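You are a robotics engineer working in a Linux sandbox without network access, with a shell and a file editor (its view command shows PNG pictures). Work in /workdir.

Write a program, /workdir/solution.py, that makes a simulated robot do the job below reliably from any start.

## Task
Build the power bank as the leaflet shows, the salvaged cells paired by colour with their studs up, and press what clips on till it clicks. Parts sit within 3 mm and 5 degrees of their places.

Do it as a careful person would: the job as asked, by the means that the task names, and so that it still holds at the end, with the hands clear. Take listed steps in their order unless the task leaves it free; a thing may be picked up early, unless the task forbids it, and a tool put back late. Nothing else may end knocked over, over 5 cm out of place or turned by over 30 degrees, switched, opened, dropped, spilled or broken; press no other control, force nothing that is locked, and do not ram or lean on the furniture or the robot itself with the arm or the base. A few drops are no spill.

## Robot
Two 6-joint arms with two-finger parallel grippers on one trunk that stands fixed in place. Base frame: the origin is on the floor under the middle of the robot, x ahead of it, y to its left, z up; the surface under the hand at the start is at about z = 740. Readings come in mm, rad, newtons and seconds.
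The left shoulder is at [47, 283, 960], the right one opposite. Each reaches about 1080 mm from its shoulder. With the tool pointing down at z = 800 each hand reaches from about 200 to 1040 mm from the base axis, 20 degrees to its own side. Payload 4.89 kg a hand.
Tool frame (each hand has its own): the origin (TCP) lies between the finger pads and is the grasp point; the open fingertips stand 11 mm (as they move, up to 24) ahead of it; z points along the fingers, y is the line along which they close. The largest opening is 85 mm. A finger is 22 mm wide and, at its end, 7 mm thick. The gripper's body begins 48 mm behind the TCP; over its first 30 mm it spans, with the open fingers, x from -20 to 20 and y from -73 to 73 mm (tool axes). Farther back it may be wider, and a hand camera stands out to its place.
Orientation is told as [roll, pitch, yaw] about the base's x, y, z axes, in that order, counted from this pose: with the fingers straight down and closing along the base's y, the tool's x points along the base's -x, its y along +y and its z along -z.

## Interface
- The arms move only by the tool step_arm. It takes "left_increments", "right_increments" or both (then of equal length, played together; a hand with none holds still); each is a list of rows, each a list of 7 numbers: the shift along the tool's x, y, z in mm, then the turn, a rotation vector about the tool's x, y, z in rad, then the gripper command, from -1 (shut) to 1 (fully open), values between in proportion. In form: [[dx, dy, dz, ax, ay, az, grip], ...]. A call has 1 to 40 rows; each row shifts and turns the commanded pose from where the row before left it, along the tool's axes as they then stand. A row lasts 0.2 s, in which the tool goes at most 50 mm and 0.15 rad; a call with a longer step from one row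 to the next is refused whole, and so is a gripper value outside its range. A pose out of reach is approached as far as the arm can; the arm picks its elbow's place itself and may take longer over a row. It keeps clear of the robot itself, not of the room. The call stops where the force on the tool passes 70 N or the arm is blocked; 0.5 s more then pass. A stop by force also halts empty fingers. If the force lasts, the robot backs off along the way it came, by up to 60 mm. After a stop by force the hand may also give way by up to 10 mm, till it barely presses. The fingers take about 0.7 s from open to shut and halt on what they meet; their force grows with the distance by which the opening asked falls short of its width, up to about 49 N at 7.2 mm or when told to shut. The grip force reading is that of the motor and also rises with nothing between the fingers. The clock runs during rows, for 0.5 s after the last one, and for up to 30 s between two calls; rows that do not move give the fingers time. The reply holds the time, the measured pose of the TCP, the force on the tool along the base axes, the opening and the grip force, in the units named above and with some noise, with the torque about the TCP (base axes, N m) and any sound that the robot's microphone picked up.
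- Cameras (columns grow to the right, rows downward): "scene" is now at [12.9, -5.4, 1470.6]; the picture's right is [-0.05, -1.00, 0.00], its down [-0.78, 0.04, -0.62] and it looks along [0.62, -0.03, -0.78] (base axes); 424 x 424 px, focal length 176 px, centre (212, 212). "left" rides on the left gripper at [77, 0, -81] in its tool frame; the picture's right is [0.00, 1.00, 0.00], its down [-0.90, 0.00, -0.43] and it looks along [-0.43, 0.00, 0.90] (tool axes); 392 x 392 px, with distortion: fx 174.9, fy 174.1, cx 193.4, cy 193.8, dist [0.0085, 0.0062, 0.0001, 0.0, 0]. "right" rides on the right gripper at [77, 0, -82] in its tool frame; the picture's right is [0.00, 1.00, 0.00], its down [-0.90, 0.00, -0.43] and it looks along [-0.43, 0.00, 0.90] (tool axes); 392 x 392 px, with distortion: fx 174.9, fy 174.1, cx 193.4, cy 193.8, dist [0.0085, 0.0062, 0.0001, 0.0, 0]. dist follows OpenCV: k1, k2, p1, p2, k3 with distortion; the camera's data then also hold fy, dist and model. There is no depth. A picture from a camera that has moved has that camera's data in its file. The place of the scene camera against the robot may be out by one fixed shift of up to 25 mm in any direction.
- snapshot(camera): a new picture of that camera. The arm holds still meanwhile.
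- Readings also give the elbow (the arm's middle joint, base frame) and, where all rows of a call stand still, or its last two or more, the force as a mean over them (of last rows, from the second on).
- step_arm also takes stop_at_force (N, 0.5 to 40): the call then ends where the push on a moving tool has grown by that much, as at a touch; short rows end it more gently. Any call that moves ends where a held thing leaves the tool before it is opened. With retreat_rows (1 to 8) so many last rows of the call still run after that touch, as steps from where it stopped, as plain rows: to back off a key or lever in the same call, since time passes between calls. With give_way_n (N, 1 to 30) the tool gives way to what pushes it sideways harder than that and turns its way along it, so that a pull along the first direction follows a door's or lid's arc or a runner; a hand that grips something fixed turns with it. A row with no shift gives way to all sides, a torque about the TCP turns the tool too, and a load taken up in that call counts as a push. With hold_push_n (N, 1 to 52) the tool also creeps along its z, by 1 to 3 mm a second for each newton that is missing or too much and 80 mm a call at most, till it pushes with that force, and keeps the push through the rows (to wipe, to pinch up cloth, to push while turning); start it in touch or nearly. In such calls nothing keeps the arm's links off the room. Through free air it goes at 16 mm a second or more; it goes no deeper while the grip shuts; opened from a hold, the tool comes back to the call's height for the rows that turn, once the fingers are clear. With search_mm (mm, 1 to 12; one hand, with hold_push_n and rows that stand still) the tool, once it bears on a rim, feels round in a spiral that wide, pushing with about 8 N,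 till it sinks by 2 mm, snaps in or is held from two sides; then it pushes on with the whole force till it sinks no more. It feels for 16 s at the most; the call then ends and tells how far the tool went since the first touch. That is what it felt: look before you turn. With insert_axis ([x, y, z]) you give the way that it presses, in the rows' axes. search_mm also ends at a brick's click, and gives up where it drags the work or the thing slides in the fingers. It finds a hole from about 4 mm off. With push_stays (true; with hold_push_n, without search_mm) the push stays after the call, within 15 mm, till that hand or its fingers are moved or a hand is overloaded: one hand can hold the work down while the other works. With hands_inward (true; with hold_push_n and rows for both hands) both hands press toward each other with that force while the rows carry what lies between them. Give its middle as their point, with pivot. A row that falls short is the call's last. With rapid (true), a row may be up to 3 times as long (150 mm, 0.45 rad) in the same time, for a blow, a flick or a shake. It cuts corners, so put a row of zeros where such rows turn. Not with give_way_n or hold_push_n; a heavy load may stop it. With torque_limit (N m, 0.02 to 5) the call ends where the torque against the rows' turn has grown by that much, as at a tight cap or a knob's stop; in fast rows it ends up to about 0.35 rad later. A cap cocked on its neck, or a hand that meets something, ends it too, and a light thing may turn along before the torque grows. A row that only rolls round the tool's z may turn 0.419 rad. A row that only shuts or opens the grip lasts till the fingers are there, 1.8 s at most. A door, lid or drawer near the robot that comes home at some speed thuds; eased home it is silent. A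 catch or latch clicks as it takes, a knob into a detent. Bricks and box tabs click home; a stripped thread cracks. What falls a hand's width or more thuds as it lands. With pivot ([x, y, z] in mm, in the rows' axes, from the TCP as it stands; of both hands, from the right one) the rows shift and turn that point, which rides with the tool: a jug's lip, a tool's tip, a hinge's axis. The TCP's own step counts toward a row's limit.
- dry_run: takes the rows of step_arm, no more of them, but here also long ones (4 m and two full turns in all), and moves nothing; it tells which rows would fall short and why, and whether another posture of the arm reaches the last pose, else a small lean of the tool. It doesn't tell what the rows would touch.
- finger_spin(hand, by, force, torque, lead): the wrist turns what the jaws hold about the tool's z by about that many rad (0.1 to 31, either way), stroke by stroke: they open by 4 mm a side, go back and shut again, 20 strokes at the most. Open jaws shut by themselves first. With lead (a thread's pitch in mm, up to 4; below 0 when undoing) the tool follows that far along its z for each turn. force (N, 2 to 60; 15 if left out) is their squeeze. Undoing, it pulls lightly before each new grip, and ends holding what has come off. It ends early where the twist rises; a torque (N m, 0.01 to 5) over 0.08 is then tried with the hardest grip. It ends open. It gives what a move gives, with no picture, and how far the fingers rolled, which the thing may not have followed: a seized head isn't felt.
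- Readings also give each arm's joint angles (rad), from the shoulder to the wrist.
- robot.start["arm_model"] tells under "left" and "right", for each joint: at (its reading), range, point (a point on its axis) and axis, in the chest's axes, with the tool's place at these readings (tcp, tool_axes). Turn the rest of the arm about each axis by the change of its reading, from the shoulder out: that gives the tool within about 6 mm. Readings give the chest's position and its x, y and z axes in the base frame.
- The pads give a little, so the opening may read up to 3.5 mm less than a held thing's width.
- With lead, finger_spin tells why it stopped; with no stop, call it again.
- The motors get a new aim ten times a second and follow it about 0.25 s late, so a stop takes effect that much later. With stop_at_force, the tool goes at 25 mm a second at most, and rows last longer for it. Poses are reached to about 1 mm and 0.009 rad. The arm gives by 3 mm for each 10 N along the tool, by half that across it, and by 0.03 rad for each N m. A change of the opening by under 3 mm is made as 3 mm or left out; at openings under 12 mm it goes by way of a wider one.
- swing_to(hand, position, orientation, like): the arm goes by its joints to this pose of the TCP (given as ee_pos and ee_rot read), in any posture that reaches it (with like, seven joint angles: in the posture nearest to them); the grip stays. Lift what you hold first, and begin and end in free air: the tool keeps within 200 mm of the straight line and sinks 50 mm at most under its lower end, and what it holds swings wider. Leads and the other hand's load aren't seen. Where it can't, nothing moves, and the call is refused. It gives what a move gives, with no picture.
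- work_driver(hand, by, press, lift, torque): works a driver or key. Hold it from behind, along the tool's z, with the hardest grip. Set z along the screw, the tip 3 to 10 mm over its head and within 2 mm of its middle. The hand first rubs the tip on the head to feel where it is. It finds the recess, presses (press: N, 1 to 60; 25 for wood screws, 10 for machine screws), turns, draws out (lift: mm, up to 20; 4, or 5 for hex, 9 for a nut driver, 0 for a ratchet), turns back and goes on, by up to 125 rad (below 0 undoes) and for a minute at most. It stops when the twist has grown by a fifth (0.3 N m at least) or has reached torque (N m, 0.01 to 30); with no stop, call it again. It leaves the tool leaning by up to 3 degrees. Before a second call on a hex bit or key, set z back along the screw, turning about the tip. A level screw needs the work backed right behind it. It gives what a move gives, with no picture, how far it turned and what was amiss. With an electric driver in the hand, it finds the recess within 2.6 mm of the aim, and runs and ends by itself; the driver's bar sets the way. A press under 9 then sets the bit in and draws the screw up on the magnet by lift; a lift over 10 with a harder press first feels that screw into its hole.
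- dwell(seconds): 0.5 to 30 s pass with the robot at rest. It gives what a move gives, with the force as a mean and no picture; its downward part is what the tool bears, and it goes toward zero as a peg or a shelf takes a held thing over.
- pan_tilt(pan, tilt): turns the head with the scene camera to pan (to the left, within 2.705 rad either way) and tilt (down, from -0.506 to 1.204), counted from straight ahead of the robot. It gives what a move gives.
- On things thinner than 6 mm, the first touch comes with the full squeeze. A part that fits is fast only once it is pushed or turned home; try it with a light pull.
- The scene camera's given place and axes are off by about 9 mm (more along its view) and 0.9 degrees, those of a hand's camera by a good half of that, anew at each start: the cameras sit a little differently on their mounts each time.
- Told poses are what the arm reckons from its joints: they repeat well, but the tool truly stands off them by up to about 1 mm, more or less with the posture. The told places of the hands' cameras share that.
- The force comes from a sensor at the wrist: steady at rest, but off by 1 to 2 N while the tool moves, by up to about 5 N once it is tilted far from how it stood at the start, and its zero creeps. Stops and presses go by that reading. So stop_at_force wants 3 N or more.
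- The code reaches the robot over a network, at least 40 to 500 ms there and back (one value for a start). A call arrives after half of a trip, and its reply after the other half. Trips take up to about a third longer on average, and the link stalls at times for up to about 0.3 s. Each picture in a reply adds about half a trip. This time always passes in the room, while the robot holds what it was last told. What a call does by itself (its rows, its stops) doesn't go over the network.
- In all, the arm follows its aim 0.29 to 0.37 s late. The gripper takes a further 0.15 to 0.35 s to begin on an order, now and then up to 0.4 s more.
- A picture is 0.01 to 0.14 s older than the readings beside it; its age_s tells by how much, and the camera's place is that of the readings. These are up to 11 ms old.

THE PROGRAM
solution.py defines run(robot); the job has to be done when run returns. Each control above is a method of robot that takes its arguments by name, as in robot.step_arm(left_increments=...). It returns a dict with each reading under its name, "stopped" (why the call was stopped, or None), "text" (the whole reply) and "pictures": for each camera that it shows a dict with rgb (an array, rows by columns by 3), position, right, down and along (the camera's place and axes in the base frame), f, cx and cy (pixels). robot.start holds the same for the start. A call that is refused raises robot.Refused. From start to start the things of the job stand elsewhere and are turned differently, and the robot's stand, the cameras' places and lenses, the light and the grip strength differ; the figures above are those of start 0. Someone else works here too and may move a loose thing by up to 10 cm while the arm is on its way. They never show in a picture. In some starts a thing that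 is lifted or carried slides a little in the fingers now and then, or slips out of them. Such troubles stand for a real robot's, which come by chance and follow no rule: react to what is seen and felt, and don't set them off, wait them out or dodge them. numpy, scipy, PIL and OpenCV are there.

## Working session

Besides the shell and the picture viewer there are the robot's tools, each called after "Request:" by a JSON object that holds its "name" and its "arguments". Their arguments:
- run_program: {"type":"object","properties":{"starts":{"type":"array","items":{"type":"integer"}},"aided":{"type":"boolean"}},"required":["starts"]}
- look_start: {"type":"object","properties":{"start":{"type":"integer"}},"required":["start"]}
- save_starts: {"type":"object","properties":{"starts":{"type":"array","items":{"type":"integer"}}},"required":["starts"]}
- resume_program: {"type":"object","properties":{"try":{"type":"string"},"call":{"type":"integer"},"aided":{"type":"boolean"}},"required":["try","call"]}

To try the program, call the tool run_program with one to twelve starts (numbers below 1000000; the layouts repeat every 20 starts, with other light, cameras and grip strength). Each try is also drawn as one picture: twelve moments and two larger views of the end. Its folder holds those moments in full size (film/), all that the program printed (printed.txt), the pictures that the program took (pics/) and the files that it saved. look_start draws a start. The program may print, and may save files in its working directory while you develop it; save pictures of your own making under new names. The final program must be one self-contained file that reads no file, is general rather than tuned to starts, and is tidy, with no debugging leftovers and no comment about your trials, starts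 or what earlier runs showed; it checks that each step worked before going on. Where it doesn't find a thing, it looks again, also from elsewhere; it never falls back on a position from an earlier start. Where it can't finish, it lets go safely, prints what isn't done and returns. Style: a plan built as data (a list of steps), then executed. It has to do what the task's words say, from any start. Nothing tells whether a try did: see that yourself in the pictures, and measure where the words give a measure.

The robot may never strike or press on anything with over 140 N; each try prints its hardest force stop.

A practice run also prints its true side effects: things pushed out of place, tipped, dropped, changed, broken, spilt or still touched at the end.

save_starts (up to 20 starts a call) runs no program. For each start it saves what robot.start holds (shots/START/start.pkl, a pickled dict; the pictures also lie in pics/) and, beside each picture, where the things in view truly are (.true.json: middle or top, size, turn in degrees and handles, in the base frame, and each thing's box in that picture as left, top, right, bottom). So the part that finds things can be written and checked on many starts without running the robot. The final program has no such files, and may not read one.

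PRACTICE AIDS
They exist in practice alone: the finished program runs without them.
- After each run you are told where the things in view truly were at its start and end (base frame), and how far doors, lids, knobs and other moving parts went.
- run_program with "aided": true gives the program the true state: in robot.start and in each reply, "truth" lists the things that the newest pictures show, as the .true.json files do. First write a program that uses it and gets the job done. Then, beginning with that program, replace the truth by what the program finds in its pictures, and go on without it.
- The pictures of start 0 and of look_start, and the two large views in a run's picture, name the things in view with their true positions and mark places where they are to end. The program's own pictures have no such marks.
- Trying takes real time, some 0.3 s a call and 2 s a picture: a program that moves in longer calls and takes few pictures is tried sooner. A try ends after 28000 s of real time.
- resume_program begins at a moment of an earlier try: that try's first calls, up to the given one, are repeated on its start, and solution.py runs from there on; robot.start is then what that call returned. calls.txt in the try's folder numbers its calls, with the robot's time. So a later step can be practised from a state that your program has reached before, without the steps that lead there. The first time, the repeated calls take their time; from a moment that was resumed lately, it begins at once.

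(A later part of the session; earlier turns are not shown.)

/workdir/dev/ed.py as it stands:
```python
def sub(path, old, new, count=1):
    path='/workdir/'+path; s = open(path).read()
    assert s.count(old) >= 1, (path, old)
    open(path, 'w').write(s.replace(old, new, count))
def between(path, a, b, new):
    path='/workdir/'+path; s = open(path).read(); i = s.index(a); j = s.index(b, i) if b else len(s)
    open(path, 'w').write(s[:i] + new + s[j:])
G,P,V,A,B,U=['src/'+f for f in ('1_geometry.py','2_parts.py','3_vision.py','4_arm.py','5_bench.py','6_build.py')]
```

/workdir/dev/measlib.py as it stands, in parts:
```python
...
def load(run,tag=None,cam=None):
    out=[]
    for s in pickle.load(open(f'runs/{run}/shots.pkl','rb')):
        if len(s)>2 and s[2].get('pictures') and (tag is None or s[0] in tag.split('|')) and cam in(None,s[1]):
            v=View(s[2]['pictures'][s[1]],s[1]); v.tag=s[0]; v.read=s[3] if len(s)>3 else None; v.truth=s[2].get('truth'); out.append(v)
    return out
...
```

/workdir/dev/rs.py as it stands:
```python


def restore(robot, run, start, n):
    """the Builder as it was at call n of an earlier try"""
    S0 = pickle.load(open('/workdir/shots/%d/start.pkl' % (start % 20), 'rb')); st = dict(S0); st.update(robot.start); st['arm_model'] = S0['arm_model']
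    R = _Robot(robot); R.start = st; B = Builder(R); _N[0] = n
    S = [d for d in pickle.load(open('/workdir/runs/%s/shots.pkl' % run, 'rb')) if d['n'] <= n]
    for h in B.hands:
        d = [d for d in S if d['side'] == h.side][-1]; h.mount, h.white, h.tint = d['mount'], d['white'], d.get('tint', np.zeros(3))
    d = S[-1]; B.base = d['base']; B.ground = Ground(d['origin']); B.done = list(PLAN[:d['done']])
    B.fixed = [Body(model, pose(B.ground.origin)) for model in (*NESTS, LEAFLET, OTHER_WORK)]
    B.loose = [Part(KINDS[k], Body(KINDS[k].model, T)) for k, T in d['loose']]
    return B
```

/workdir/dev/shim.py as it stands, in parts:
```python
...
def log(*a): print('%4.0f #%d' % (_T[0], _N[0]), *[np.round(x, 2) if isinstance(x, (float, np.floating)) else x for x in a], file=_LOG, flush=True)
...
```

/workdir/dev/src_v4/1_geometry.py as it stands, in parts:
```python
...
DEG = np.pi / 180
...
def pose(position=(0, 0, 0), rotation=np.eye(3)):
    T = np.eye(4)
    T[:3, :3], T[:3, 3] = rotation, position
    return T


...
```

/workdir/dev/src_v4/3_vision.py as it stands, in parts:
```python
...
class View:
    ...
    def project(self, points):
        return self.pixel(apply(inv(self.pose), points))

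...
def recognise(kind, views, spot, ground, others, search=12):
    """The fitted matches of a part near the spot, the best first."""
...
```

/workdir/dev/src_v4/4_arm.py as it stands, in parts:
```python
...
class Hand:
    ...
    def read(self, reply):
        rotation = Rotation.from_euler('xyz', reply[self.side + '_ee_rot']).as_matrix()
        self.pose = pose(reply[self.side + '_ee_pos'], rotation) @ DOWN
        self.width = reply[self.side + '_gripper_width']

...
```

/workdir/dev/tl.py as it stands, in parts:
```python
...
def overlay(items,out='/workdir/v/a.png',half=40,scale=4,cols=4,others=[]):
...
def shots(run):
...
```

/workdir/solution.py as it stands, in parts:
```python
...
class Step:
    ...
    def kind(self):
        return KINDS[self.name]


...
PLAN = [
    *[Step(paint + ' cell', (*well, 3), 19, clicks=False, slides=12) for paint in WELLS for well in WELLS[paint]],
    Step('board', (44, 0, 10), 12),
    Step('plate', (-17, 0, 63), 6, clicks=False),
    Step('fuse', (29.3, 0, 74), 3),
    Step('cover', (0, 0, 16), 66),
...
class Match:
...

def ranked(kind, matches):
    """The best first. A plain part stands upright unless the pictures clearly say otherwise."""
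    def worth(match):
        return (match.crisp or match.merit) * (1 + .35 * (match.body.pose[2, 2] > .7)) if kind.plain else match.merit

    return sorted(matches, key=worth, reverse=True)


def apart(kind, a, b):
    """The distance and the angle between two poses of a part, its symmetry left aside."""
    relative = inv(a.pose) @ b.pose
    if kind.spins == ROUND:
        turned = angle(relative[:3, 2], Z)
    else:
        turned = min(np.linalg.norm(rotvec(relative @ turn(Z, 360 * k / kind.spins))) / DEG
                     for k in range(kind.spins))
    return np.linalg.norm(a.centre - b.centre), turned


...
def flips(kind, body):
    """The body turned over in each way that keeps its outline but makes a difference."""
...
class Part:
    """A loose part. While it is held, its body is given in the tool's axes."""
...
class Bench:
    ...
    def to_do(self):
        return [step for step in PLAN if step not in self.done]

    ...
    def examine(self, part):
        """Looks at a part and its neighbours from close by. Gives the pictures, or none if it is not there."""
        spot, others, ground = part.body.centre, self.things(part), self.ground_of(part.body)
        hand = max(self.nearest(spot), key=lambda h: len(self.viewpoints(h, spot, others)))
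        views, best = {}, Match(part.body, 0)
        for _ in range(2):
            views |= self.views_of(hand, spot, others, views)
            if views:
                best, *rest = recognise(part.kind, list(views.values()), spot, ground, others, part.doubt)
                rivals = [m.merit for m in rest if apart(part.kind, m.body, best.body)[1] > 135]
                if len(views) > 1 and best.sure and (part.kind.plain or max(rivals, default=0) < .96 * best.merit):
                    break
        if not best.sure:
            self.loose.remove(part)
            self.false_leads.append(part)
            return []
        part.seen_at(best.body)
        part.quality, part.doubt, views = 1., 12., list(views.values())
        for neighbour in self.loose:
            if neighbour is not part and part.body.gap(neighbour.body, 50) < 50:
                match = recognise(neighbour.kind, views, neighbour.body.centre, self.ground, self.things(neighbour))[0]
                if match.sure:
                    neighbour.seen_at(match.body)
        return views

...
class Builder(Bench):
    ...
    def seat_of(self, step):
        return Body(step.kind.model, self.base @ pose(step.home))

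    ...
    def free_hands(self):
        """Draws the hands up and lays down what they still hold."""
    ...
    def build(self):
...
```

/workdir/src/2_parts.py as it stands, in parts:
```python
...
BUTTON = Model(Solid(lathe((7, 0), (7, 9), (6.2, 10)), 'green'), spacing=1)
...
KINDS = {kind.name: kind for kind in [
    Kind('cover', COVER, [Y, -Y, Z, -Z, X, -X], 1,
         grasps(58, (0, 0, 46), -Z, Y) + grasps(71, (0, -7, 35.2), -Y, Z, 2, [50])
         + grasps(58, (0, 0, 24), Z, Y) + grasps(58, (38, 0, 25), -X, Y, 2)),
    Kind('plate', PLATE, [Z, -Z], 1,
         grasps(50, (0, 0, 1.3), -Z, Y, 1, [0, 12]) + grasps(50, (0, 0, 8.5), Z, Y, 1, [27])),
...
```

```bash
cd /workdir && timeout 570 python3 dev/odd.py 2 display fuse plate handle green_cell board cover 2>/dev/null | cut -c1-330
```

```text
display [0 1 0] 11s pass_ | pass_ | shift+pass_ | pass_ | pass_
display [ 0 -1  0] 4s pass_ | pass_ | pass_ | pass_ | pass_
display [0 0 1] 9s ok | shift | ok | ok | ok
display [ 0  0 -1] 4s pass_ | pass_ | pass_ | pass_ | pass_
fuse [0 1 0] 6s pass_ | pass_ | pass_ | pass_ | pass_
fuse [0 0 1] 7s ok | ok | ok | ok | shift
fuse [ 0  0 -1] 6s pass_ | pass_ | pass_ | pass_ | pass_
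plate [0 0 1] 11s ok | ok | shift | ok | shift
plate [ 0  0 -1] 4s pass_ | shift+pass_ | pass_ | pass_ | pass_
handle [0 1 0] 2s pass_ | shift+pass_ | pass_ | pass_ | pass_
handle [0 0 1] 2s ok | ok | ok | ok | ok
handle [ 0  0 -1] 2s pass_ | pass_ | pass_ | pass_ | pass_
green cell [1 0 0] 4s pass_ | pass_ | pass_ | shift+pass_ | pass_
green cell [0 0 1] 2s ok | ok | ok | ok | ok
green cell [ 0  0 -1] 3s pass_ | pass_ | pass_ | pass_ | pass_
board [1 0 0] 3s pass_ | pass_ | pass_ | pass_ | shift+pass_
board [-1  0  0] 9s pass_ | shift+pass_ | pass_ | shift+pass_ | pass_
board [0 0 1] 1s ok | ok | ok | ok | ok
cover [1 0 0] 1s pass_ | pass_ | pass_ | pass_ | pass_
cover [-1  0  0] 2s pass_ | pass_ | pass_ | pass_ | pass_
cover [0 1 0] 2s pass_ | pass_ | pass_ | pass_ | pass_
cover [ 0 -1  0] 2s pass_ | pass_ | pass_ | pass_ | pass_
cover [0 0 1] 2s ok | ok | ok | ok | ok
cover [ 0  0 -1] 2s pass_ | pass_ | pass_ | pass_ | pass_
```

```bash
cd /workdir && sed -n '455,472p' runs/025_start12/calls.txt | cut -c1-150; cat > dev/x5.py <<'EOF'


def run(robot):
    B = restore(robot, '025_start12', 12, 469)
    try:
        step = B.to_do[0]; log(step.name, [p.kind.name for p in B.loose])
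        B.done = list(PLAN[:11]); step = PLAN[11]
        seat = B.seat_of(step)
        B.loose.append(Part(step.kind, flips(step.kind, seat)[0])); B.stuck.add(step)
        B.survey = lambda *a, f=B.survey: f(*a) if a[0] != 'skip' else None
        B.find_base = lambda: 'skip'
        B.build(); B.free_hands()
    except Exception as e: log('EXC', repr(e), [f.lineno for f in traceback.extract_tb(e.__traceback__)])
    pickle.dump(_SH, open('shots.pkl', 'wb'))
EOF
cat src/*.py dev/shim.py dev/rs.py dev/x5.py > solution.py
```

```text
455 928.0 s step_arm
456 929.9 s step_arm
457 931.7 s step_arm
458 933.7 s step_arm
459 935.7 s step_arm
460 937.6 s step_arm
461 940.4 s step_arm
462 943.9 s step_arm
463 946.4 s step_arm
464 947.9 s step_arm
465 949.6 s step_arm
466 952.6 s step_arm
467 952.8 s snapshot
468 957.5 s step_arm
469 957.7 s snapshot
```

Request:
{"name": "resume_program", "arguments": {"try": "025_start12", "call": 469, "aided": true}}

```text
start 12: the program ran to its end; ended at 1212 s after 107 calls; force stops 1, the hardest at 85 N; side effects: none; picture: runs/026_start12/film.png
truly, at the start (base frame, mm): green round cell middle [583.0, 336.0, 778.0], turned -117.0 degrees; green round cell middle [641.0, 224.0, 778.0], turned 21.0 degrees; pink round cell middle [601.0, 387.0, 778.0], turned -10.0 degrees; pink round cell middle [559.0, 260.0, 778.0], turned -90.0 degrees; blue round cell middle [683.0, 344.0, 778.0], turned 150.0 degrees; blue round cell middle [598.0, 225.0, 778.0], turned 79.0 degrees; white contact plate middle [750.0, 248.0, 751.0], turned -25.0 degrees; blue power board middle [598.0, -194.0, 755.0], turned -78.0 degrees; red fuse link middle [514.0, 169.0, 750.0], turned -11.0 degrees; orange power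 bank cover middle [753.0, -209.0, 775.0], turned -87.0 degrees; charge display middle [746.0, 29.0, 750.0], turned -130.0 degrees; green power button middle [764.0, 147.0, 751.0], turned -175.0 degrees; white torch lens middle [528.0, -156.0, 753.0], turned -90.0 degrees; black carrying handle middle [581.0, -110.0, 752.0], turned -5.0 degrees; black barrel plug middle [458.0, -404.0, 745.0], turned -90.0 degrees; black barrel plug middle [458.0, -456.0, 745.0], turned -90.0 degrees
truly, at the end (base frame, mm): orange power bank cover middle [674.0, 75.0, 798.0], turned -86.0 degrees; charge display middle [659.0, 108.0, 837.0], turned -86.0 degrees; green power button middle [596.0, -95.0, 753.0], turned -178.0 degrees; white torch lens middle [528.0, -156.0, 753.0], turned -90.0 degrees; black carrying handle middle [581.0, -110.0, 752.0], turned -5.0 degrees; power bank base middle [674.0, 75.0, 757.0], turned -86.0 degrees; beige work board middle [759.0, 100.0, 747.0], turned -90.0 degrees; black barrel plug middle [458.0, -404.0, 745.0], turned -90.0 degrees; leaflet middle [918.0, 100.0, 879.0], turned -90.0 degrees; black barrel plug middle [458.0, -456.0, 745.0], turned -90.0 degrees; black lead middle [352.0, -430.0, 742.0]
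button: the fingers did not close on the button
button: the fingers did not close on the button
button: the button is not between the fingers
button: the fingers did not close on the button
button: the fingers did not close on the button
button: the fingers did not close on the button
button: the fingers did not close on the button
```

```bash
cd /workdir && grep -v "   fit \|   rate " runs/026_start12/log.txt | cut -c1-230 | head -70
```

```text
   0 #469 lens ['handle', 'lens']
   0 #469 ==== STEP button 11
 966 #470    arm l [] [632.6, 103.4, 928.9] F [-1.1, 0.5, -0.5] w 85.2 stops so far: 1, the hardest at 85 N
 971 #472    arm l [] [633.0, 86.7, 927.8] F [-0.1, 1.7, 0.3] w 85.2 stops so far: 1, the hardest at 85 N
 971 #473    rec button -0.79/0.73 [(-56, 0), (-72, 177), (-86, 1)]
 975 #474    arm l [] [639.1, 85.2, 927.7] F [-0.5, 1.2, -0.3] w 85.2 stops so far: 1, the hardest at 85 N
 980 #476    arm l [] [629.5, 99.3, 928.1] F [-1.3, 0.3, -0.4] w 85.2 stops so far: 1, the hardest at 85 N
 980 #477    rec button -0.96/0.29 [(-172, 0), (-172, 0), (-172, 0)]
 980 #477 examine button 0 [637.9  94.9 837.4] [180.    0.  -89.5] [([596.0, -93.0, 753.0], 163.0, 92)]
 980 #477 survey
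 985 #478    arm l [] [700.1, 380.0, 989.6] F [-0.9, 0.1, 0.0] w 85.2 stops so far: 1, the hardest at 85 N
 987 #480    arm l [] [499.8, 380.1, 990.6] F [-0.5, 0.2, 0.4] w 85.2 stops so far: 1, the hardest at 85 N
 991 #482    arm l [] [679.0, 59.6, 991.0] F [-0.5, 0.1, 0.3] w 85.2 stops so far: 1, the hardest at 85 N
 993 #484    arm l [] [479.5, 60.3, 989.7] F [-0.7, 0.5, 0.3] w 85.2 stops so far: 1, the hardest at 85 N
 997 #486    arm l [] [428.5, 479.0, 1020.2] F [-0.3, 0.1, 0.5] w 85.2 stops so far: 1, the hardest at 85 N
 999 #487    arm r [] [699.9, -379.8, 989.6] F [1.1, -0.1, 1.2] w 84.7 stops so far: 1, the hardest at 85 N
1002 #489    arm r [] [499.7, -380.3, 989.3] F [1.3, -0.2, 0.9] w 84.7 stops so far: 1, the hardest at 85 N
1005 #491    arm r [] [681.1, -60.0, 991.1] F [1.2, -0.4, 0.8] w 84.7 stops so far: 1, the hardest at 85 N
1008 #493    arm r [] [479.8, -60.4, 989.3] F [1.3, 0.1, 0.8] w 84.7 stops so far: 1, the hardest at 85 N
1008 #494 stock 3 han(580,-108|100) len(527,-154|100) but(596,-91|82)
1011 #495    arm r [] [590.9, -99.2, 845.1] F [0.8, -0.1, 0.8] w 84.7 stops so far: 1, the hardest at 85 N
1016 #497    arm r [] [590.9, -83.5, 844.6] F [0.9, 0.5, 0.7] w 84.7 stops so far: 1, the hardest at 85 N
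1016 #498    rec button 0.78/0.95 [(142, 0), (144, 174), (142, 4)]
1016 #498    rec handle 0.82/0.67 [(1308, 0), (-187, 180)]
1016 #498 examine button 2 [595.5 -92.5 753. ] [153.4 -90.   35.7] [([596.0, -93.0, 753.0], 163.0, 92)]
1016 #498 shift_aside
1016 #498 pick r [594.4 -85.6 771.4][ 0.   0.  99.1] 24.0
1026 #499    arm r [] [594.6, -85.0, 800.5] F [1.3, 0.3, 1.3] w 24.0 stops so far: 1, the hardest at 85 N
1027 #500    arm r [] [594.8, -86.1, 801.6] F [1.0, 0.2, 1.2] w 24.0 stops so far: 1, the hardest at 85 N
1029 #501    arm r [] [594.0, -85.4, 801.4] F [1.3, -0.4, 0.8] w 24.0 stops so far: 1, the hardest at 85 N
1031 #502    arm r [6] [594.0, -85.6, 771.5] F [1.1, 0.4, 1.0] w 24.0 stops so far: 1, the hardest at 85 N
1034 #504    arm r [] [594.0, -85.6, 771.4] F [1.6, 0.2, 1.0] w 13.7 stops so far: 1, the hardest at 85 N
1036 #505    arm r [] [594.0, -85.6, 771.4] F [1.2, 0.3, 0.9] w 23.3 stops so far: 1, the hardest at 85 N
1038 #506    arm r [] [593.9, -85.6, 821.9] F [1.1, 0.3, 0.4] w 23.3 stops so far: 1, the hardest at 85 N
1038 #506 !! TROUBLE in close_on the fingers did not close on the button
1038 #506 free_hands
1040 #507    arm r [] [593.8, -85.5, 871.9] F [1.1, 0.1, 0.1] w 23.3 stops so far: 1, the hardest at 85 N
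1040 #507 ==== STEP button 11
1043 #508    arm r [] [590.4, -101.0, 843.4] F [0.9, -0.1, 0.9] w 85.2 stops so far: 1, the hardest at 85 N
1048 #510    arm r [] [591.0, -83.9, 843.2] F [0.8, 0.1, 0.9] w 85.2 stops so far: 1, the hardest at 85 N
1048 #511    rec button 0.77/0.98 [(143, 0), (143, 1), (143, 1)]
1048 #511    rec handle 0.82/0.67 [(1315, 0), (-146, 180)]
1048 #511 examine button 2 [595.4 -94.6 753.1] [171.  -90.   15.3] [([596.0, -95.0, 753.0], -179.0, 92)]
1048 #511 shift_aside
1048 #511 pick r [594.6 -87.7 771.5][ 0.   0.  96.3] 24.0
1058 #512    arm r [] [594.7, -87.7, 801.6] F [1.3, 0.2, 1.0] w 24.0 stops so far: 1, the hardest at 85 N
1060 #513    arm r [6] [595.2, -87.7, 771.2] F [1.1, -0.2, 0.9] w 24.0 stops so far: 1, the hardest at 85 N
1063 #515    arm r [] [595.4, -87.7, 771.3] F [1.0, -0.4, 0.7] w 13.7 stops so far: 1, the hardest at 85 N
1065 #516    arm r [] [595.4, -87.6, 771.3] F [0.9, -0.1, 1.2] w 23.3 stops so far: 1, the hardest at 85 N
1067 #517    arm r [] [595.0, -87.7, 820.7] F [1.3, 0.3, 0.3] w 23.3 stops so far: 1, the hardest at 85 N
1067 #517 !! TROUBLE in close_on the fingers did not close on the button
1067 #517 free_hands
1069 #518    arm r [] [595.2, -87.9, 871.1] F [1.0, 0.3, 0.4] w 23.3 stops so far: 1, the hardest at 85 N
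1069 #518 ==== STEP button 11
1071 #519    arm r [] [590.4, -102.6, 844.1] F [1.3, 0.1, 0.8] w 85.2 stops so far: 1, the hardest at 85 N
1076 #521    arm r [] [591.0, -86.1, 843.0] F [0.9, 0.0, 0.6] w 85.2 stops so far: 1, the hardest at 85 N
1076 #522    rec button 0.79/0.89 [(147, 0), (146, 170), (149, 174)]
1076 #522    rec handle 0.82/0.64 [(1307, 0), (-161, 180)]
1076 #522 examine button 2 [596.  -93.9 752.9] [173.4 -90.    4.8] [([596.0, -94.0, 753.0], 174.0, 92)]
1076 #522 shift_aside
1076 #522 pick r [596.  -93.9 771.3][ 0.   0.  88.1] 24.0
1086 #523    arm r [] [595.8, -93.9, 801.5] F [1.0, -0.1, 0.9] w 24.0 stops so far: 1, the hardest at 85 N
1089 #524    arm r [6] [595.9, -94.1, 771.4] F [1.3, -0.4, 0.8] w 24.0 stops so far: 1, the hardest at 85 N
1091 #526    arm r [] [596.0, -94.0, 801.3] F [0.9, 0.2, 0.3] w 24.0 stops so far: 1, the hardest at 85 N
1091 #526 !! TROUBLE in pick the button is not between the fingers
1091 #526 free_hands
1093 #527    arm r [] [595.9, -93.8, 851.3] F [1.2, 0.2, -0.2] w 24.0 stops so far: 1, the hardest at 85 N
1093 #527 ==== STEP button 11
1095 #528    arm r [] [590.9, -102.6, 843.5] F [0.9, 0.1, 0.7] w 85.2 stops so far: 1, the hardest at 85 N
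1100 #530    arm r [] [590.8, -84.9, 843.0] F [1.2, 0.0, 0.4] w 85.2 stops so far: 1, the hardest at 85 N
```

View /workdir/runs/026_start12/film.png

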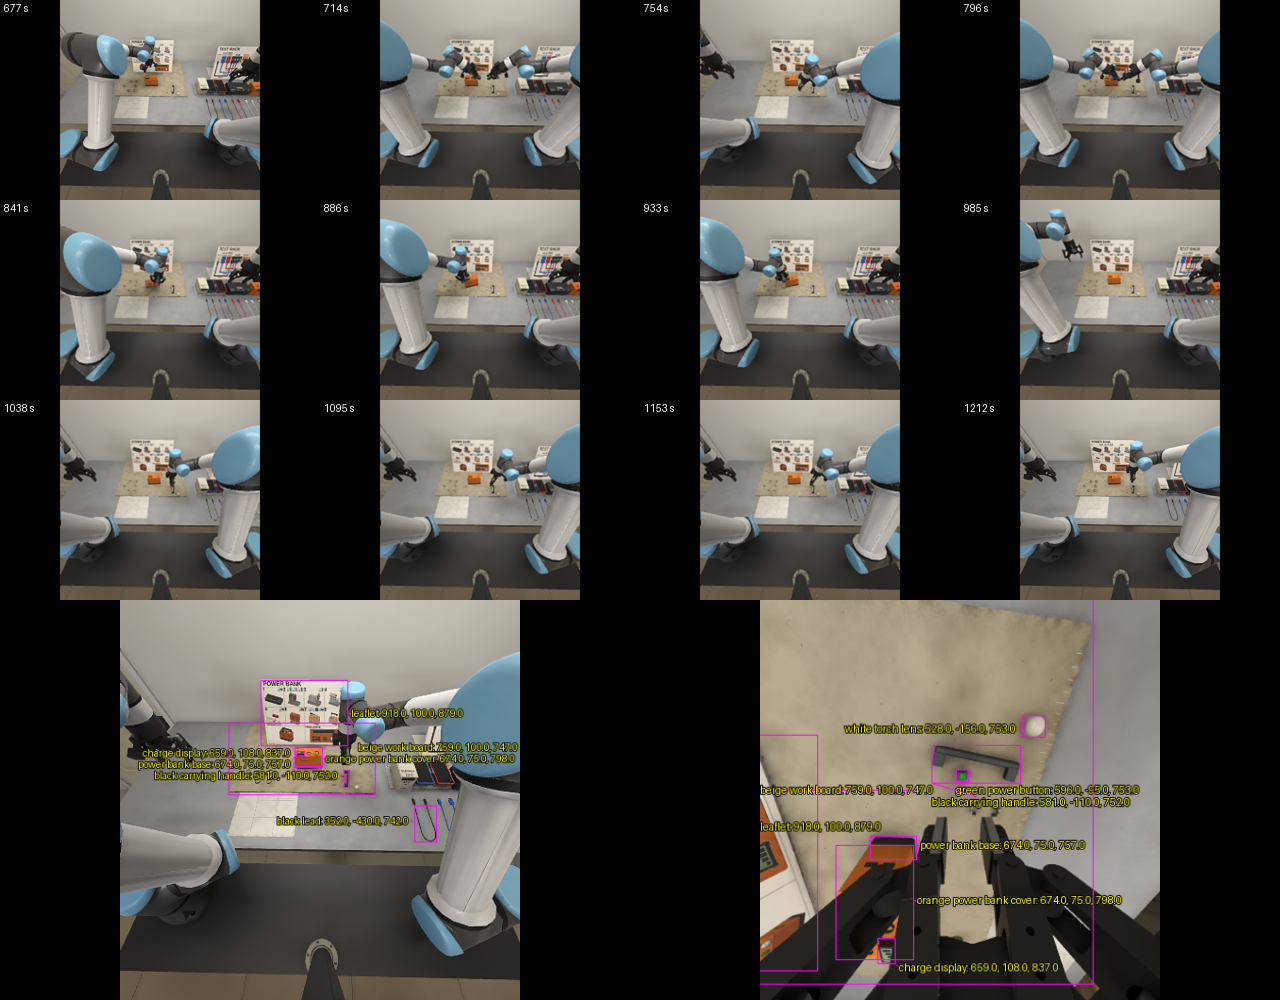

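```bash
cd /workdir && cat dev/tl.py && cat > /tmp/c.py <<'EOF'
exec(open('/workdir/dev/tl.py').read())
S=pickle.load(open('/workdir/runs/026_start12/shots.pkl','rb'))
print([s['n'] for s in S])
ims=[]
for s in S:
    if s['n'] in (496,498,503,509,511,514):
        t=[t for t in s['truth'] if 'button' in t['name']][0]
        l,tp,r,b=t['box'] if 'box' in t else t['in_picture']
        cx,cy=int((l+r)/2),int((tp+b)/2)
        im=s['pic']['rgb'][max(cy-25,0):cy+25,cx-25:cx+25]
        ims.append(cv2.resize(im,(400,400),interpolation=cv2.INTER_CUBIC))
        print(s['n'],t, s['pic']['right'],s['pic']['down'])
cv2.imwrite('/workdir/v/a.png',np.vstack([np.hstack(ims[:3]),np.hstack(ims[3:6])])[...,::-1])
EOF
python3 /tmp/c.py
```

```text
import pickle,glob,sys,os,time
import numpy as np
for f in sorted(glob.glob('/workdir/src/*.py')): exec(compile(open(f).read(),f,'exec'))
np.set_printoptions(suppress=True,precision=2,linewidth=200)
RUNS=sorted(glob.glob('/workdir/runs/01[45]_*'),key=lambda r:r[-2:])
def toolpose(r,h): return pose(r[h+'_ee_pos'],Rotation.from_euler('xyz',r[h+'_ee_rot']).as_matrix())@DOWN
class Cam:
    def __init__(s): s.mount=np.eye(4); s.white=np.ones(3); s.tint=np.zeros(3)
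def dataset(run):
    S=pickle.load(open(run+'/shots.pkl','rb')); cams={'left':Cam(),'right':Cam()}; V=[]; truth={}
    if os.path.exists(run+'/cams.pkl'):
        for k,d in pickle.load(open(run+'/cams.pkl','rb')).items(): cams[k].__dict__.update(d)
    for tag,side,r,last in S[1:]:
        v=View(r['pictures'][side],cams[side]); v.tag=tag; v.side=side; v.rgb=r['pictures'][side]['rgb']
        v.hands=[Body(gripper(round(last[h+'_gripper_width'])),toolpose(last,h)) for h in cams]; V.append(v)
        for t in r['truth']: truth[t['name'],tuple(t['centre'])]=t
    return V,cams,list(truth.values())
def overlay(items,out='/workdir/v/a.png',half=40,scale=4,cols=4,others=[]):
    ims=[]
    for v,b,*lab in items:
        c=np.round(v.project(b.centre)).astype(int); M=np.array([[-scale,0,(half+c[0])*scale],[0,-scale,(half+c[1])*scale]],float)
        im=cv2.warpAffine(v.rgb[:,:,::-1].copy(),M,(2*half*scale,)*2,flags=cv2.INTER_CUBIC); im=(255*(im/255.)**.75).astype(np.uint8)
        p=v.edges_of(b,others)[0]
        for q in v.project(apply(b.pose,p)):
            a=np.round(M@[*q,1]).astype(int)
            if 0<=a.min() and a.max()<im.shape[0]-1: im[a[1]:a[1]+1+(scale>3),a[0]:a[0]+1+(scale>3)]=(0,255,255)
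        if lab: cv2.putText(im,str(lab[0]),(2,12),0,.45,(255,255,0))
        ims.append(im)
    while len(ims)%cols: ims.append(ims[0]*0)
    cv2.imwrite(out,np.vstack([np.hstack(ims[i:i+cols]) for i in range(0,len(ims),cols)]))
def euler(T): return Rotation.from_matrix(T[:3,:3]).as_euler('xyz',True)

def kind_of(name):
    if 'bank base' in name: return BASE_KIND
    if 'work board' in name: return None
    if 'round cell' in name: return KINDS.get(name.split()[0]+' cell')
    return next((k for n,k in KINDS.items() if name.endswith(n) or n in('fuse',) and n in name),None)
def true_body(t):
    k=kind_of(t['name'])
    if not k: return None
    m=k.model; R=turn(Z,t['yaw'])
    if k.name in('cover','handle'): R=R@turn(X,90)
    if k.name=='board': R=R@turn(Y,-90)
    if 'cell' in k.name and t['tilt']>45: R=turn(Z,t['yaw']-90)@turn(Y,90)
    b=Body(m,pose(t['centre'])@R@shift(*-m.centre)); flat=t['tilt'] in(0,89,90) and t['foot_top_z'][0]>=740
    if flat: b=b.moved(shift(z=(746 if t['foot_top_z'][0]>743 else 740)-b.bottom))
    b.__dict__.update(kind=k,t=t,flat=flat)
    return b
def shots(run):
    out=[]
    for d in pickle.load(open(run+'/shots.pkl','rb')):
        c=Cam(); c.mount,c.white=d['mount'],d['white']; c.tint=d.get('tint',np.zeros(3)); v=View(d['pic'],c); v.rgb=d['pic']['rgb']; v.d=d; v.side=d['side']; v.n=d['n']
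        v.hands=[Body(gripper(round(w)),T) for T,w in d['hands']]; v.tool=d['hands'][d['side']=='right'][0]
        v.held=d['held'] and Body(KINDS[d['held'][0]].model,v.tool@d['held'][1]); v.name=d['held'] and d['held'][0]
        v.work=d['base'] is not None and Body(assembly(tuple(PLAN[:d['done']])),d['base']); v.ground=Ground(d['origin'])
        v.loose=[Body(KINDS[n].model,T) for n,T in d['loose']]; out.append(v)
    return out
[471, 473, 475, 477, 479, 481, 483, 485, 488, 490, 492, 494, 496, 498, 503, 509, 511, 514, 520, 522, 525, 529, 531, 534, 540, 542, 546, 552, 554, 558, 564, 566, 572]Traceback (most recent call last):
  File "/tmp/c.py", line 8, in <module>
    l,tp,r,b=t['box'] if 'box' in t else t['in_picture']
                                         ~^^^^^^^^^^^^^^
KeyError: 'in_picture'
```

```bash
cd /workdir && cat > /tmp/c.py <<'EOF'
exec(open('/workdir/dev/tl.py').read())
V=shots('/workdir/runs/026_start12')
items=[]
for v in V:
    if v.n in (496,498,503,509,511,514,520,522):
        nxt=[w for w in V if w.n>v.n and w.n in (503,514,525)]
        src=v if v.n in(503,514) else nxt[0]
        b=[b for b in src.loose if b.model is BUTTON][0]
        items.append((v,b,v.n))
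        print(v.n,[t for t in v.d['truth'] if 'button' in t['name']],b.pose[:3,2])
overlay(items,half=20,scale=8)
EOF
python3 /tmp/c.py
```

```text
496 [{'name': 'green power button', 'centre': [596.0, -93.0, 753.0], 'size': [14.0, 14.0, 10.0], 'yaw': 163.0, 'tilt': 92, 'foot_top_z': [745.0, 761.0]}] [ 0.99  0.16 -0.  ]
498 [{'name': 'green power button', 'centre': [596.0, -93.0, 753.0], 'size': [14.0, 14.0, 10.0], 'yaw': 163.0, 'tilt': 92, 'foot_top_z': [745.0, 761.0]}] [ 0.99  0.16 -0.  ]
503 [{'name': 'green power button', 'centre': [596.0, -93.0, 753.0], 'size': [14.0, 14.0, 10.0], 'yaw': 163.0, 'tilt': 92, 'foot_top_z': [745.0, 761.0]}] [ 0.99  0.16 -0.  ]
509 [{'name': 'green power button', 'centre': [596.0, -95.0, 753.0], 'size': [14.0, 14.0, 10.0], 'yaw': -179.0, 'tilt': 92, 'foot_top_z': [745.0, 761.0]}] [ 0.99  0.11 -0.  ]
511 [{'name': 'green power button', 'centre': [596.0, -95.0, 753.0], 'size': [14.0, 14.0, 10.0], 'yaw': -179.0, 'tilt': 92, 'foot_top_z': [745.0, 761.0]}] [ 0.99  0.11 -0.  ]
514 [{'name': 'green power button', 'centre': [596.0, -95.0, 753.0], 'size': [14.0, 14.0, 10.0], 'yaw': -179.0, 'tilt': 92, 'foot_top_z': [745.0, 761.0]}] [ 0.99  0.11 -0.  ]
520 [{'name': 'green power button', 'centre': [596.0, -94.0, 753.0], 'size': [14.0, 14.0, 10.0], 'yaw': 174.0, 'tilt': 92, 'foot_top_z': [745.0, 761.0]}] [ 1.   -0.03 -0.  ]
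522 [{'name': 'green power button', 'centre': [596.0, -94.0, 753.0], 'size': [14.0, 14.0, 10.0], 'yaw': 174.0, 'tilt': 92, 'foot_top_z': [745.0, 761.0]}] [ 1.   -0.03 -0.  ]
```

View /workdir/v/a.png

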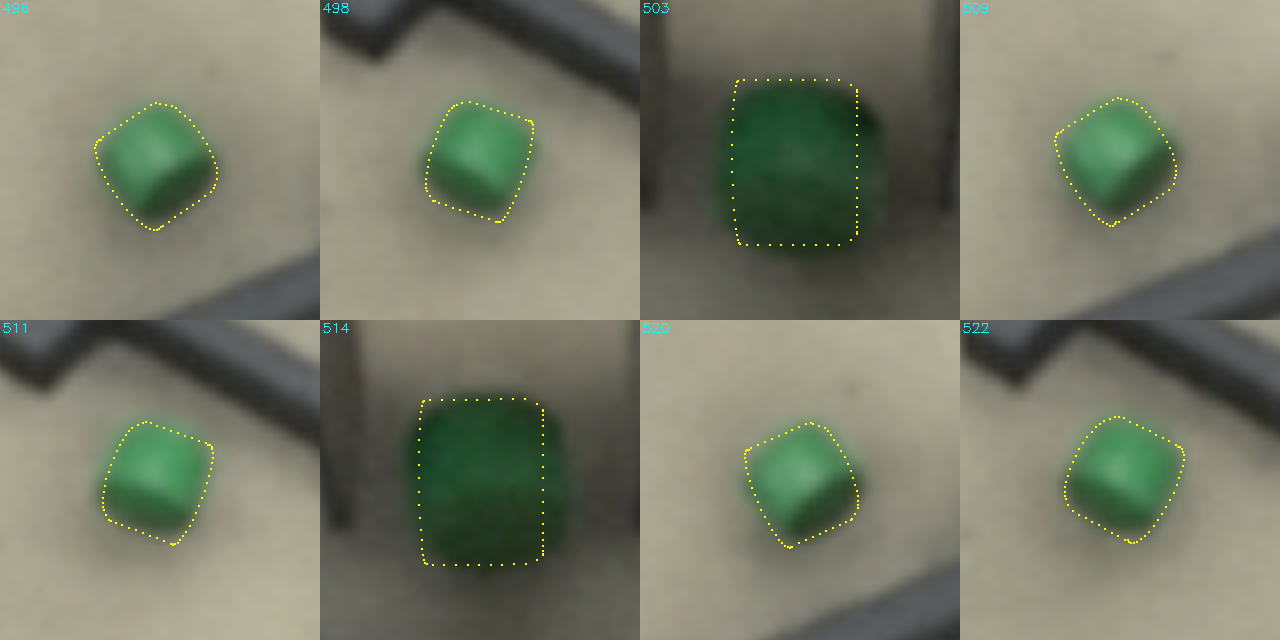

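```bash
cd /workdir && cat > /tmp/c.py <<'EOF'
exec(open('/workdir/dev/tl.py').read())
V={v.n:v for v in shots('/workdir/runs/026_start12')}
k=KINDS['button']
for ns in [(496,498),(496,498,503),(509,511),(509,511,514),(520,522),(520,522,525),(529,531),(529,531,534)]:
    vs=[V[n] for n in ns]; t=[t for t in vs[0].d['truth'] if 'button' in t['name']][0]
    others=[b for b in vs[0].loose if b.model is not BUTTON]
    t0=time.time()
    M=recognise(k,vs,np.array(t['centre']),vs[0].ground,others)
    seen=[];out=[]
    for m in M:
        z=m.body.pose[:3,2]; key='up' if abs(z[2])>.7 else round(np.arctan2(z[1],z[0])/DEG%180/45)%4
        if key not in seen: seen.append(key); out.append('%s(%.0f) c%.3f m%.0f o%.2f'%(key,np.arctan2(z[1],z[0])/DEG%180,m.crisp,m.merit,m.outline))
    print(ns,t['yaw'],'%.1fs'%(time.time()-t0),' | '.join(out))
EOF
python3 /tmp/c.py
```

```text
(496, 498) 163.0 0.6s 0(9) c0.614 m142 o0.95 | 2(97) c0.534 m145 o1.00 | up(1) c0.368 m122 o0.69 | 1(35) c0.362 m127 o0.70
(496, 498, 503) 163.0 1.0s 2(93) c0.525 m155 o0.96 | up(37) c0.378 m135 o0.75 | 0(179) c0.495 m143 o0.85 | 3(121) c0.298 m148 o0.67 | 1(43) c0.279 m138 o0.55
(509, 511) -179.0 0.6s 0(6) c0.651 m143 o0.99 | 2(106) c0.580 m149 o1.00 | up(21) c0.369 m119 o0.69 | 1(28) c0.449 m129 o0.85
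(509, 511, 514) -179.0 0.9s 2(104) c0.605 m156 o0.97 | up(33) c0.432 m133 o0.78 | 0(2) c0.514 m142 o0.84 | 1(29) c0.397 m139 o0.80
(520, 522) 174.0 0.6s 0(179) c0.599 m147 o0.89 | 2(105) c0.574 m152 o0.89 | up(1) c0.355 m126 o0.71 | 1(28) c0.433 m134 o0.69
(520, 522, 525) 174.0 1.0s 2(95) c0.575 m147 o0.94 | 0(14) c0.481 m142 o0.77 | up(10) c0.335 m128 o0.67 | 1(26) c0.448 m138 o0.75
(529, 531) 174.0 0.6s 0(7) c0.656 m143 o0.99 | 2(88) c0.570 m149 o0.98 | up(12) c0.307 m118 o0.62 | 1(31) c0.376 m129 o0.76 | 3(118) c0.338 m145 o0.75
(529, 531, 534) 174.0 0.9s 0(6) c0.551 m141 o0.85 | 2(88) c0.539 m151 o0.94 | up(48) c0.377 m135 o0.70 | 1(26) c0.390 m134 o0.74 | 3(128) c0.268 m143 o0.58
```

```bash
cd /workdir && cat dev/q5.py; cat > /tmp/c.py <<'EOF'
exec(open('/workdir/dev/tl.py').read())
for run in ['023_start0','024_start12','025_start12']:
  S=shots('/workdir/runs/'+run)
  for name in ('button','lens'):
    k=KINDS[name]
    for a,b in zip(S,S[1:]):
        ts=[[t for t in v.d['truth'] if name in t['name']] for v in (a,b)]
        if not all(ts) or ts[0]!=ts[1] or a.held or b.held or a.side!=b.side: continue
        t=ts[0][0]; c=np.array(t['centre'])
        if not 45<t['tilt']<135 or c[2]>760: continue
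        if not all(120<np.linalg.norm(v.eye-c)<220 and np.linalg.norm(v.project(c)-196)<40 for v in (a,b)): continue
        others=[x for x in a.loose if x.model is not k.model]
        M=recognise(k,[a,b],c,a.ground,others)
        seen=[];out=[]
        for m in M:
            z=m.body.pose[:3,2]; key='up' if abs(z[2])>.7 else round(np.arctan2(z[1],z[0])/DEG%180/45)%4
            if key not in seen: seen.append(key); out.append('%s(%.0f) c%.3f m%.0f o%.2f'%(key,np.arctan2(z[1],z[0])/DEG%180,m.crisp,m.merit,m.outline))
        print(run,name,a.n,'d%.0f'%np.linalg.norm(a.eye-c),t['yaw'],t['tilt'],' | '.join(out[:3]))
EOF
python3 /tmp/c.py
```

```text
import sys
exec(open('/workdir/dev/q4.py').read().split("if __name__")[0])
bad=0;tt=0
for c in CASES:
    if c['name']!=sys.argv[1]: continue
    V=[mk(d) for d in c['views']]; d=V[0].d; g=Ground(d['origin']); k=KINDS[c['name']]
    others=[Body(assembly(tuple(PLAN[:d['done']])),d['base'])]+[Body(KINDS[n].model,T) for n,T in d['loose'] if n!=c['name']]
    t0=time.time(); M=recognise(k,V,np.array(c['t']['centre'])+[3,-2,0],g,others); tt=max(tt,time.time()-t0)
    tilt=angle(M[0].body.pose[:3,2],Z); e=M[0].body.centre-c['t']['centre']
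    riv=next(m for m in M if abs(angle(m.body.pose[:3,2],Z)%179-tilt%179)>45)
    if abs(tilt-c['t']['tilt'])>6 or not M[0].sure or np.linalg.norm(e)>2 or riv.crisp>.9*M[0].crisp: print(c['run'],c['n'],c['t']['tilt'],round(tilt),e,'%.2f %.2f | %.2f %.2f'%(M[0].share,M[0].outline,M[0].crisp,riv.crisp))
print('max time',tt)
024_start12 button 330 d170 -89.0 92 0(177) c0.585 m145 o0.99 | up(12) c0.328 m105 o0.62 | 2(102) c0.318 m131 o0.67
024_start12 button 336 d121 -89.0 92 0(1) c0.628 m151 o1.00 | up(25) c0.238 m126 o0.49 | 2(105) c0.265 m64 o0.44
024_start12 button 338 d170 -89.0 92 0(176) c0.582 m141 o0.98 | up(10) c0.357 m99 o0.67 | 2(101) c0.341 m134 o0.64
024_start12 lens 428 d170 -92.0 90 0(178) c0.761 m205 o0.94 | up(168) c0.302 m57 o0.56 | 1(62) c0.373 m190 o0.60
024_start12 lens 430 d172 -92.0 90 0(179) c0.828 m222 o0.97 | 1(65) c0.344 m231 o0.60 | up(12) c0.209 m242 o0.51
024_start12 lens 432 d122 -92.0 90 0(178) c0.780 m231 o1.00 | up(30) c0.297 m103 o0.53 | 2(110) c0.381 m212 o0.59
024_start12 lens 434 d121 -92.0 90 0(177) c0.793 m226 o0.98 | up(160) c0.310 m231 o0.47 | 3(144) c0.285 m203 o0.52
024_start12 lens 436 d170 -92.0 90 0(178) c0.785 m217 o0.93 | 1(63) c0.393 m199 o0.61 | up(141) c0.287 m81 o0.51
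025_start12 button 372 d183 -75.0 92 0(1) c0.545 m140 o1.00 | up(5) c0.350 m111 o0.59 | 2(101) c0.327 m129 o0.67
```

```bash
cd /workdir && cat > /tmp/e.py <<'EOF'
exec(open('dev/ed.py').read())
between(V, "def ranked(kind, matches):", "def apart(", '''def worth(kind, match):
    """How much speaks for a match. A plain part stands upright unless the pictures clearly say otherwise."""
    return (match.crisp or match.merit) * (1 + .35 * (match.body.pose[2, 2] > .7)) if kind.plain else match.merit


def ranked(kind, matches):
    return sorted(matches, key=partial(worth, kind), reverse=True)


def unrivalled(kind, best, rest):
    """Whether the match stands out from those that have the part turned over or, if it is plain, lying crosswise."""
    low, high, share = (45, 135, .8) if kind.plain else (135, 181, .96)
    return all(worth(kind, match) < share * worth(kind, best) for match in rest
               if low < apart(kind, match.body, best.body)[1] < high)


''')
sub(B, """                rivals = [m.merit for m in rest if apart(part.kind, m.body, best.body)[1] > 135]
                if len(views) > 1 and best.sure and (part.kind.plain or max(rivals, default=0) < .96 * best.merit):
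""", """                if len(views) > 1 and best.sure and unrivalled(part.kind, best, rest):
""")
EOF
python3 /tmp/e.py; cat src/*.py dev/shim.py dev/rs.py dev/x5.py > solution.py; python3 -m py_compile solution.py
```

```text
(no output)
```

Request:
{"name": "resume_program", "arguments": {"try": "025_start12", "call": 469, "aided": true}}

```text
start 12: the program ran to its end; ended at 1855 s after 419 calls; force stops 0; side effects: none; picture: runs/027_start12/film.png
truly, at the start (base frame, mm): green round cell middle [583.0, 336.0, 778.0], turned -117.0 degrees; green round cell middle [641.0, 224.0, 778.0], turned 21.0 degrees; pink round cell middle [601.0, 387.0, 778.0], turned -10.0 degrees; pink round cell middle [559.0, 260.0, 778.0], turned -90.0 degrees; blue round cell middle [683.0, 344.0, 778.0], turned 150.0 degrees; blue round cell middle [598.0, 225.0, 778.0], turned 79.0 degrees; white contact plate middle [750.0, 248.0, 751.0], turned -25.0 degrees; blue power board middle [598.0, -194.0, 755.0], turned -78.0 degrees; red fuse link middle [514.0, 169.0, 750.0], turned -11.0 degrees; orange power bank cover middle [753.0, -209.0, 775.0], turned -87.0 degrees; charge display middle [746.0, 29.0, 750.0], turned -130.0 degrees; green power button middle [764.0, 147.0, 751.0], turned -175.0 degrees; white torch lens middle [528.0, -156.0, 753.0], turned -90.0 degrees; black carrying handle middle [581.0, -110.0, 752.0], turned -5.0 degrees; black barrel plug middle [458.0, -404.0, 745.0], turned -90.0 degrees; black barrel plug middle [458.0, -456.0, 745.0], turned -90.0 degrees
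truly, at the end (base frame, mm): orange power bank cover middle [676.0, 76.0, 798.0], turned -84.0 degrees; charge display middle [660.0, 109.0, 837.0], turned -84.0 degrees; green power button middle [664.0, 69.0, 837.0], turned -17.0 degrees; white torch lens middle [667.0, 35.0, 839.0], turned -79.0 degrees; black carrying handle middle [693.0, 78.0, 843.0], turned 95.0 degrees; power bank base middle [676.0, 76.0, 757.0], turned -84.0 degrees; beige work board middle [759.0, 100.0, 747.0], turned -90.0 degrees; leaflet middle [918.0, 100.0, 879.0], turned -90.0 degrees; black barrel plug middle [458.0, -456.0, 745.0], turned -90.0 degrees; blue slim plug middle [457.0, -520.0, 744.0], turned -90.0 degrees; black barrel plug middle [458.0, -404.0, 745.0], turned -90.0 degrees; blue wide plug middle [458.0, -572.0, 744.0], turned -90.0 degrees; black lead middle [352.0, -430.0, 742.0]; blue lead middle [352.0, -546.0, 742.0]; red slim plug middle [457.0, -636.0, 744.0], turned -90.0 degrees
button: the button is not between the fingers
button: the fingers did not close on the button
button: the button did not click
button: the button slipped out of the fingers
button: the left arm was held up: stopped in row 11 (left hand): the held thing left the tool; the commanded pose is now the measured one
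```

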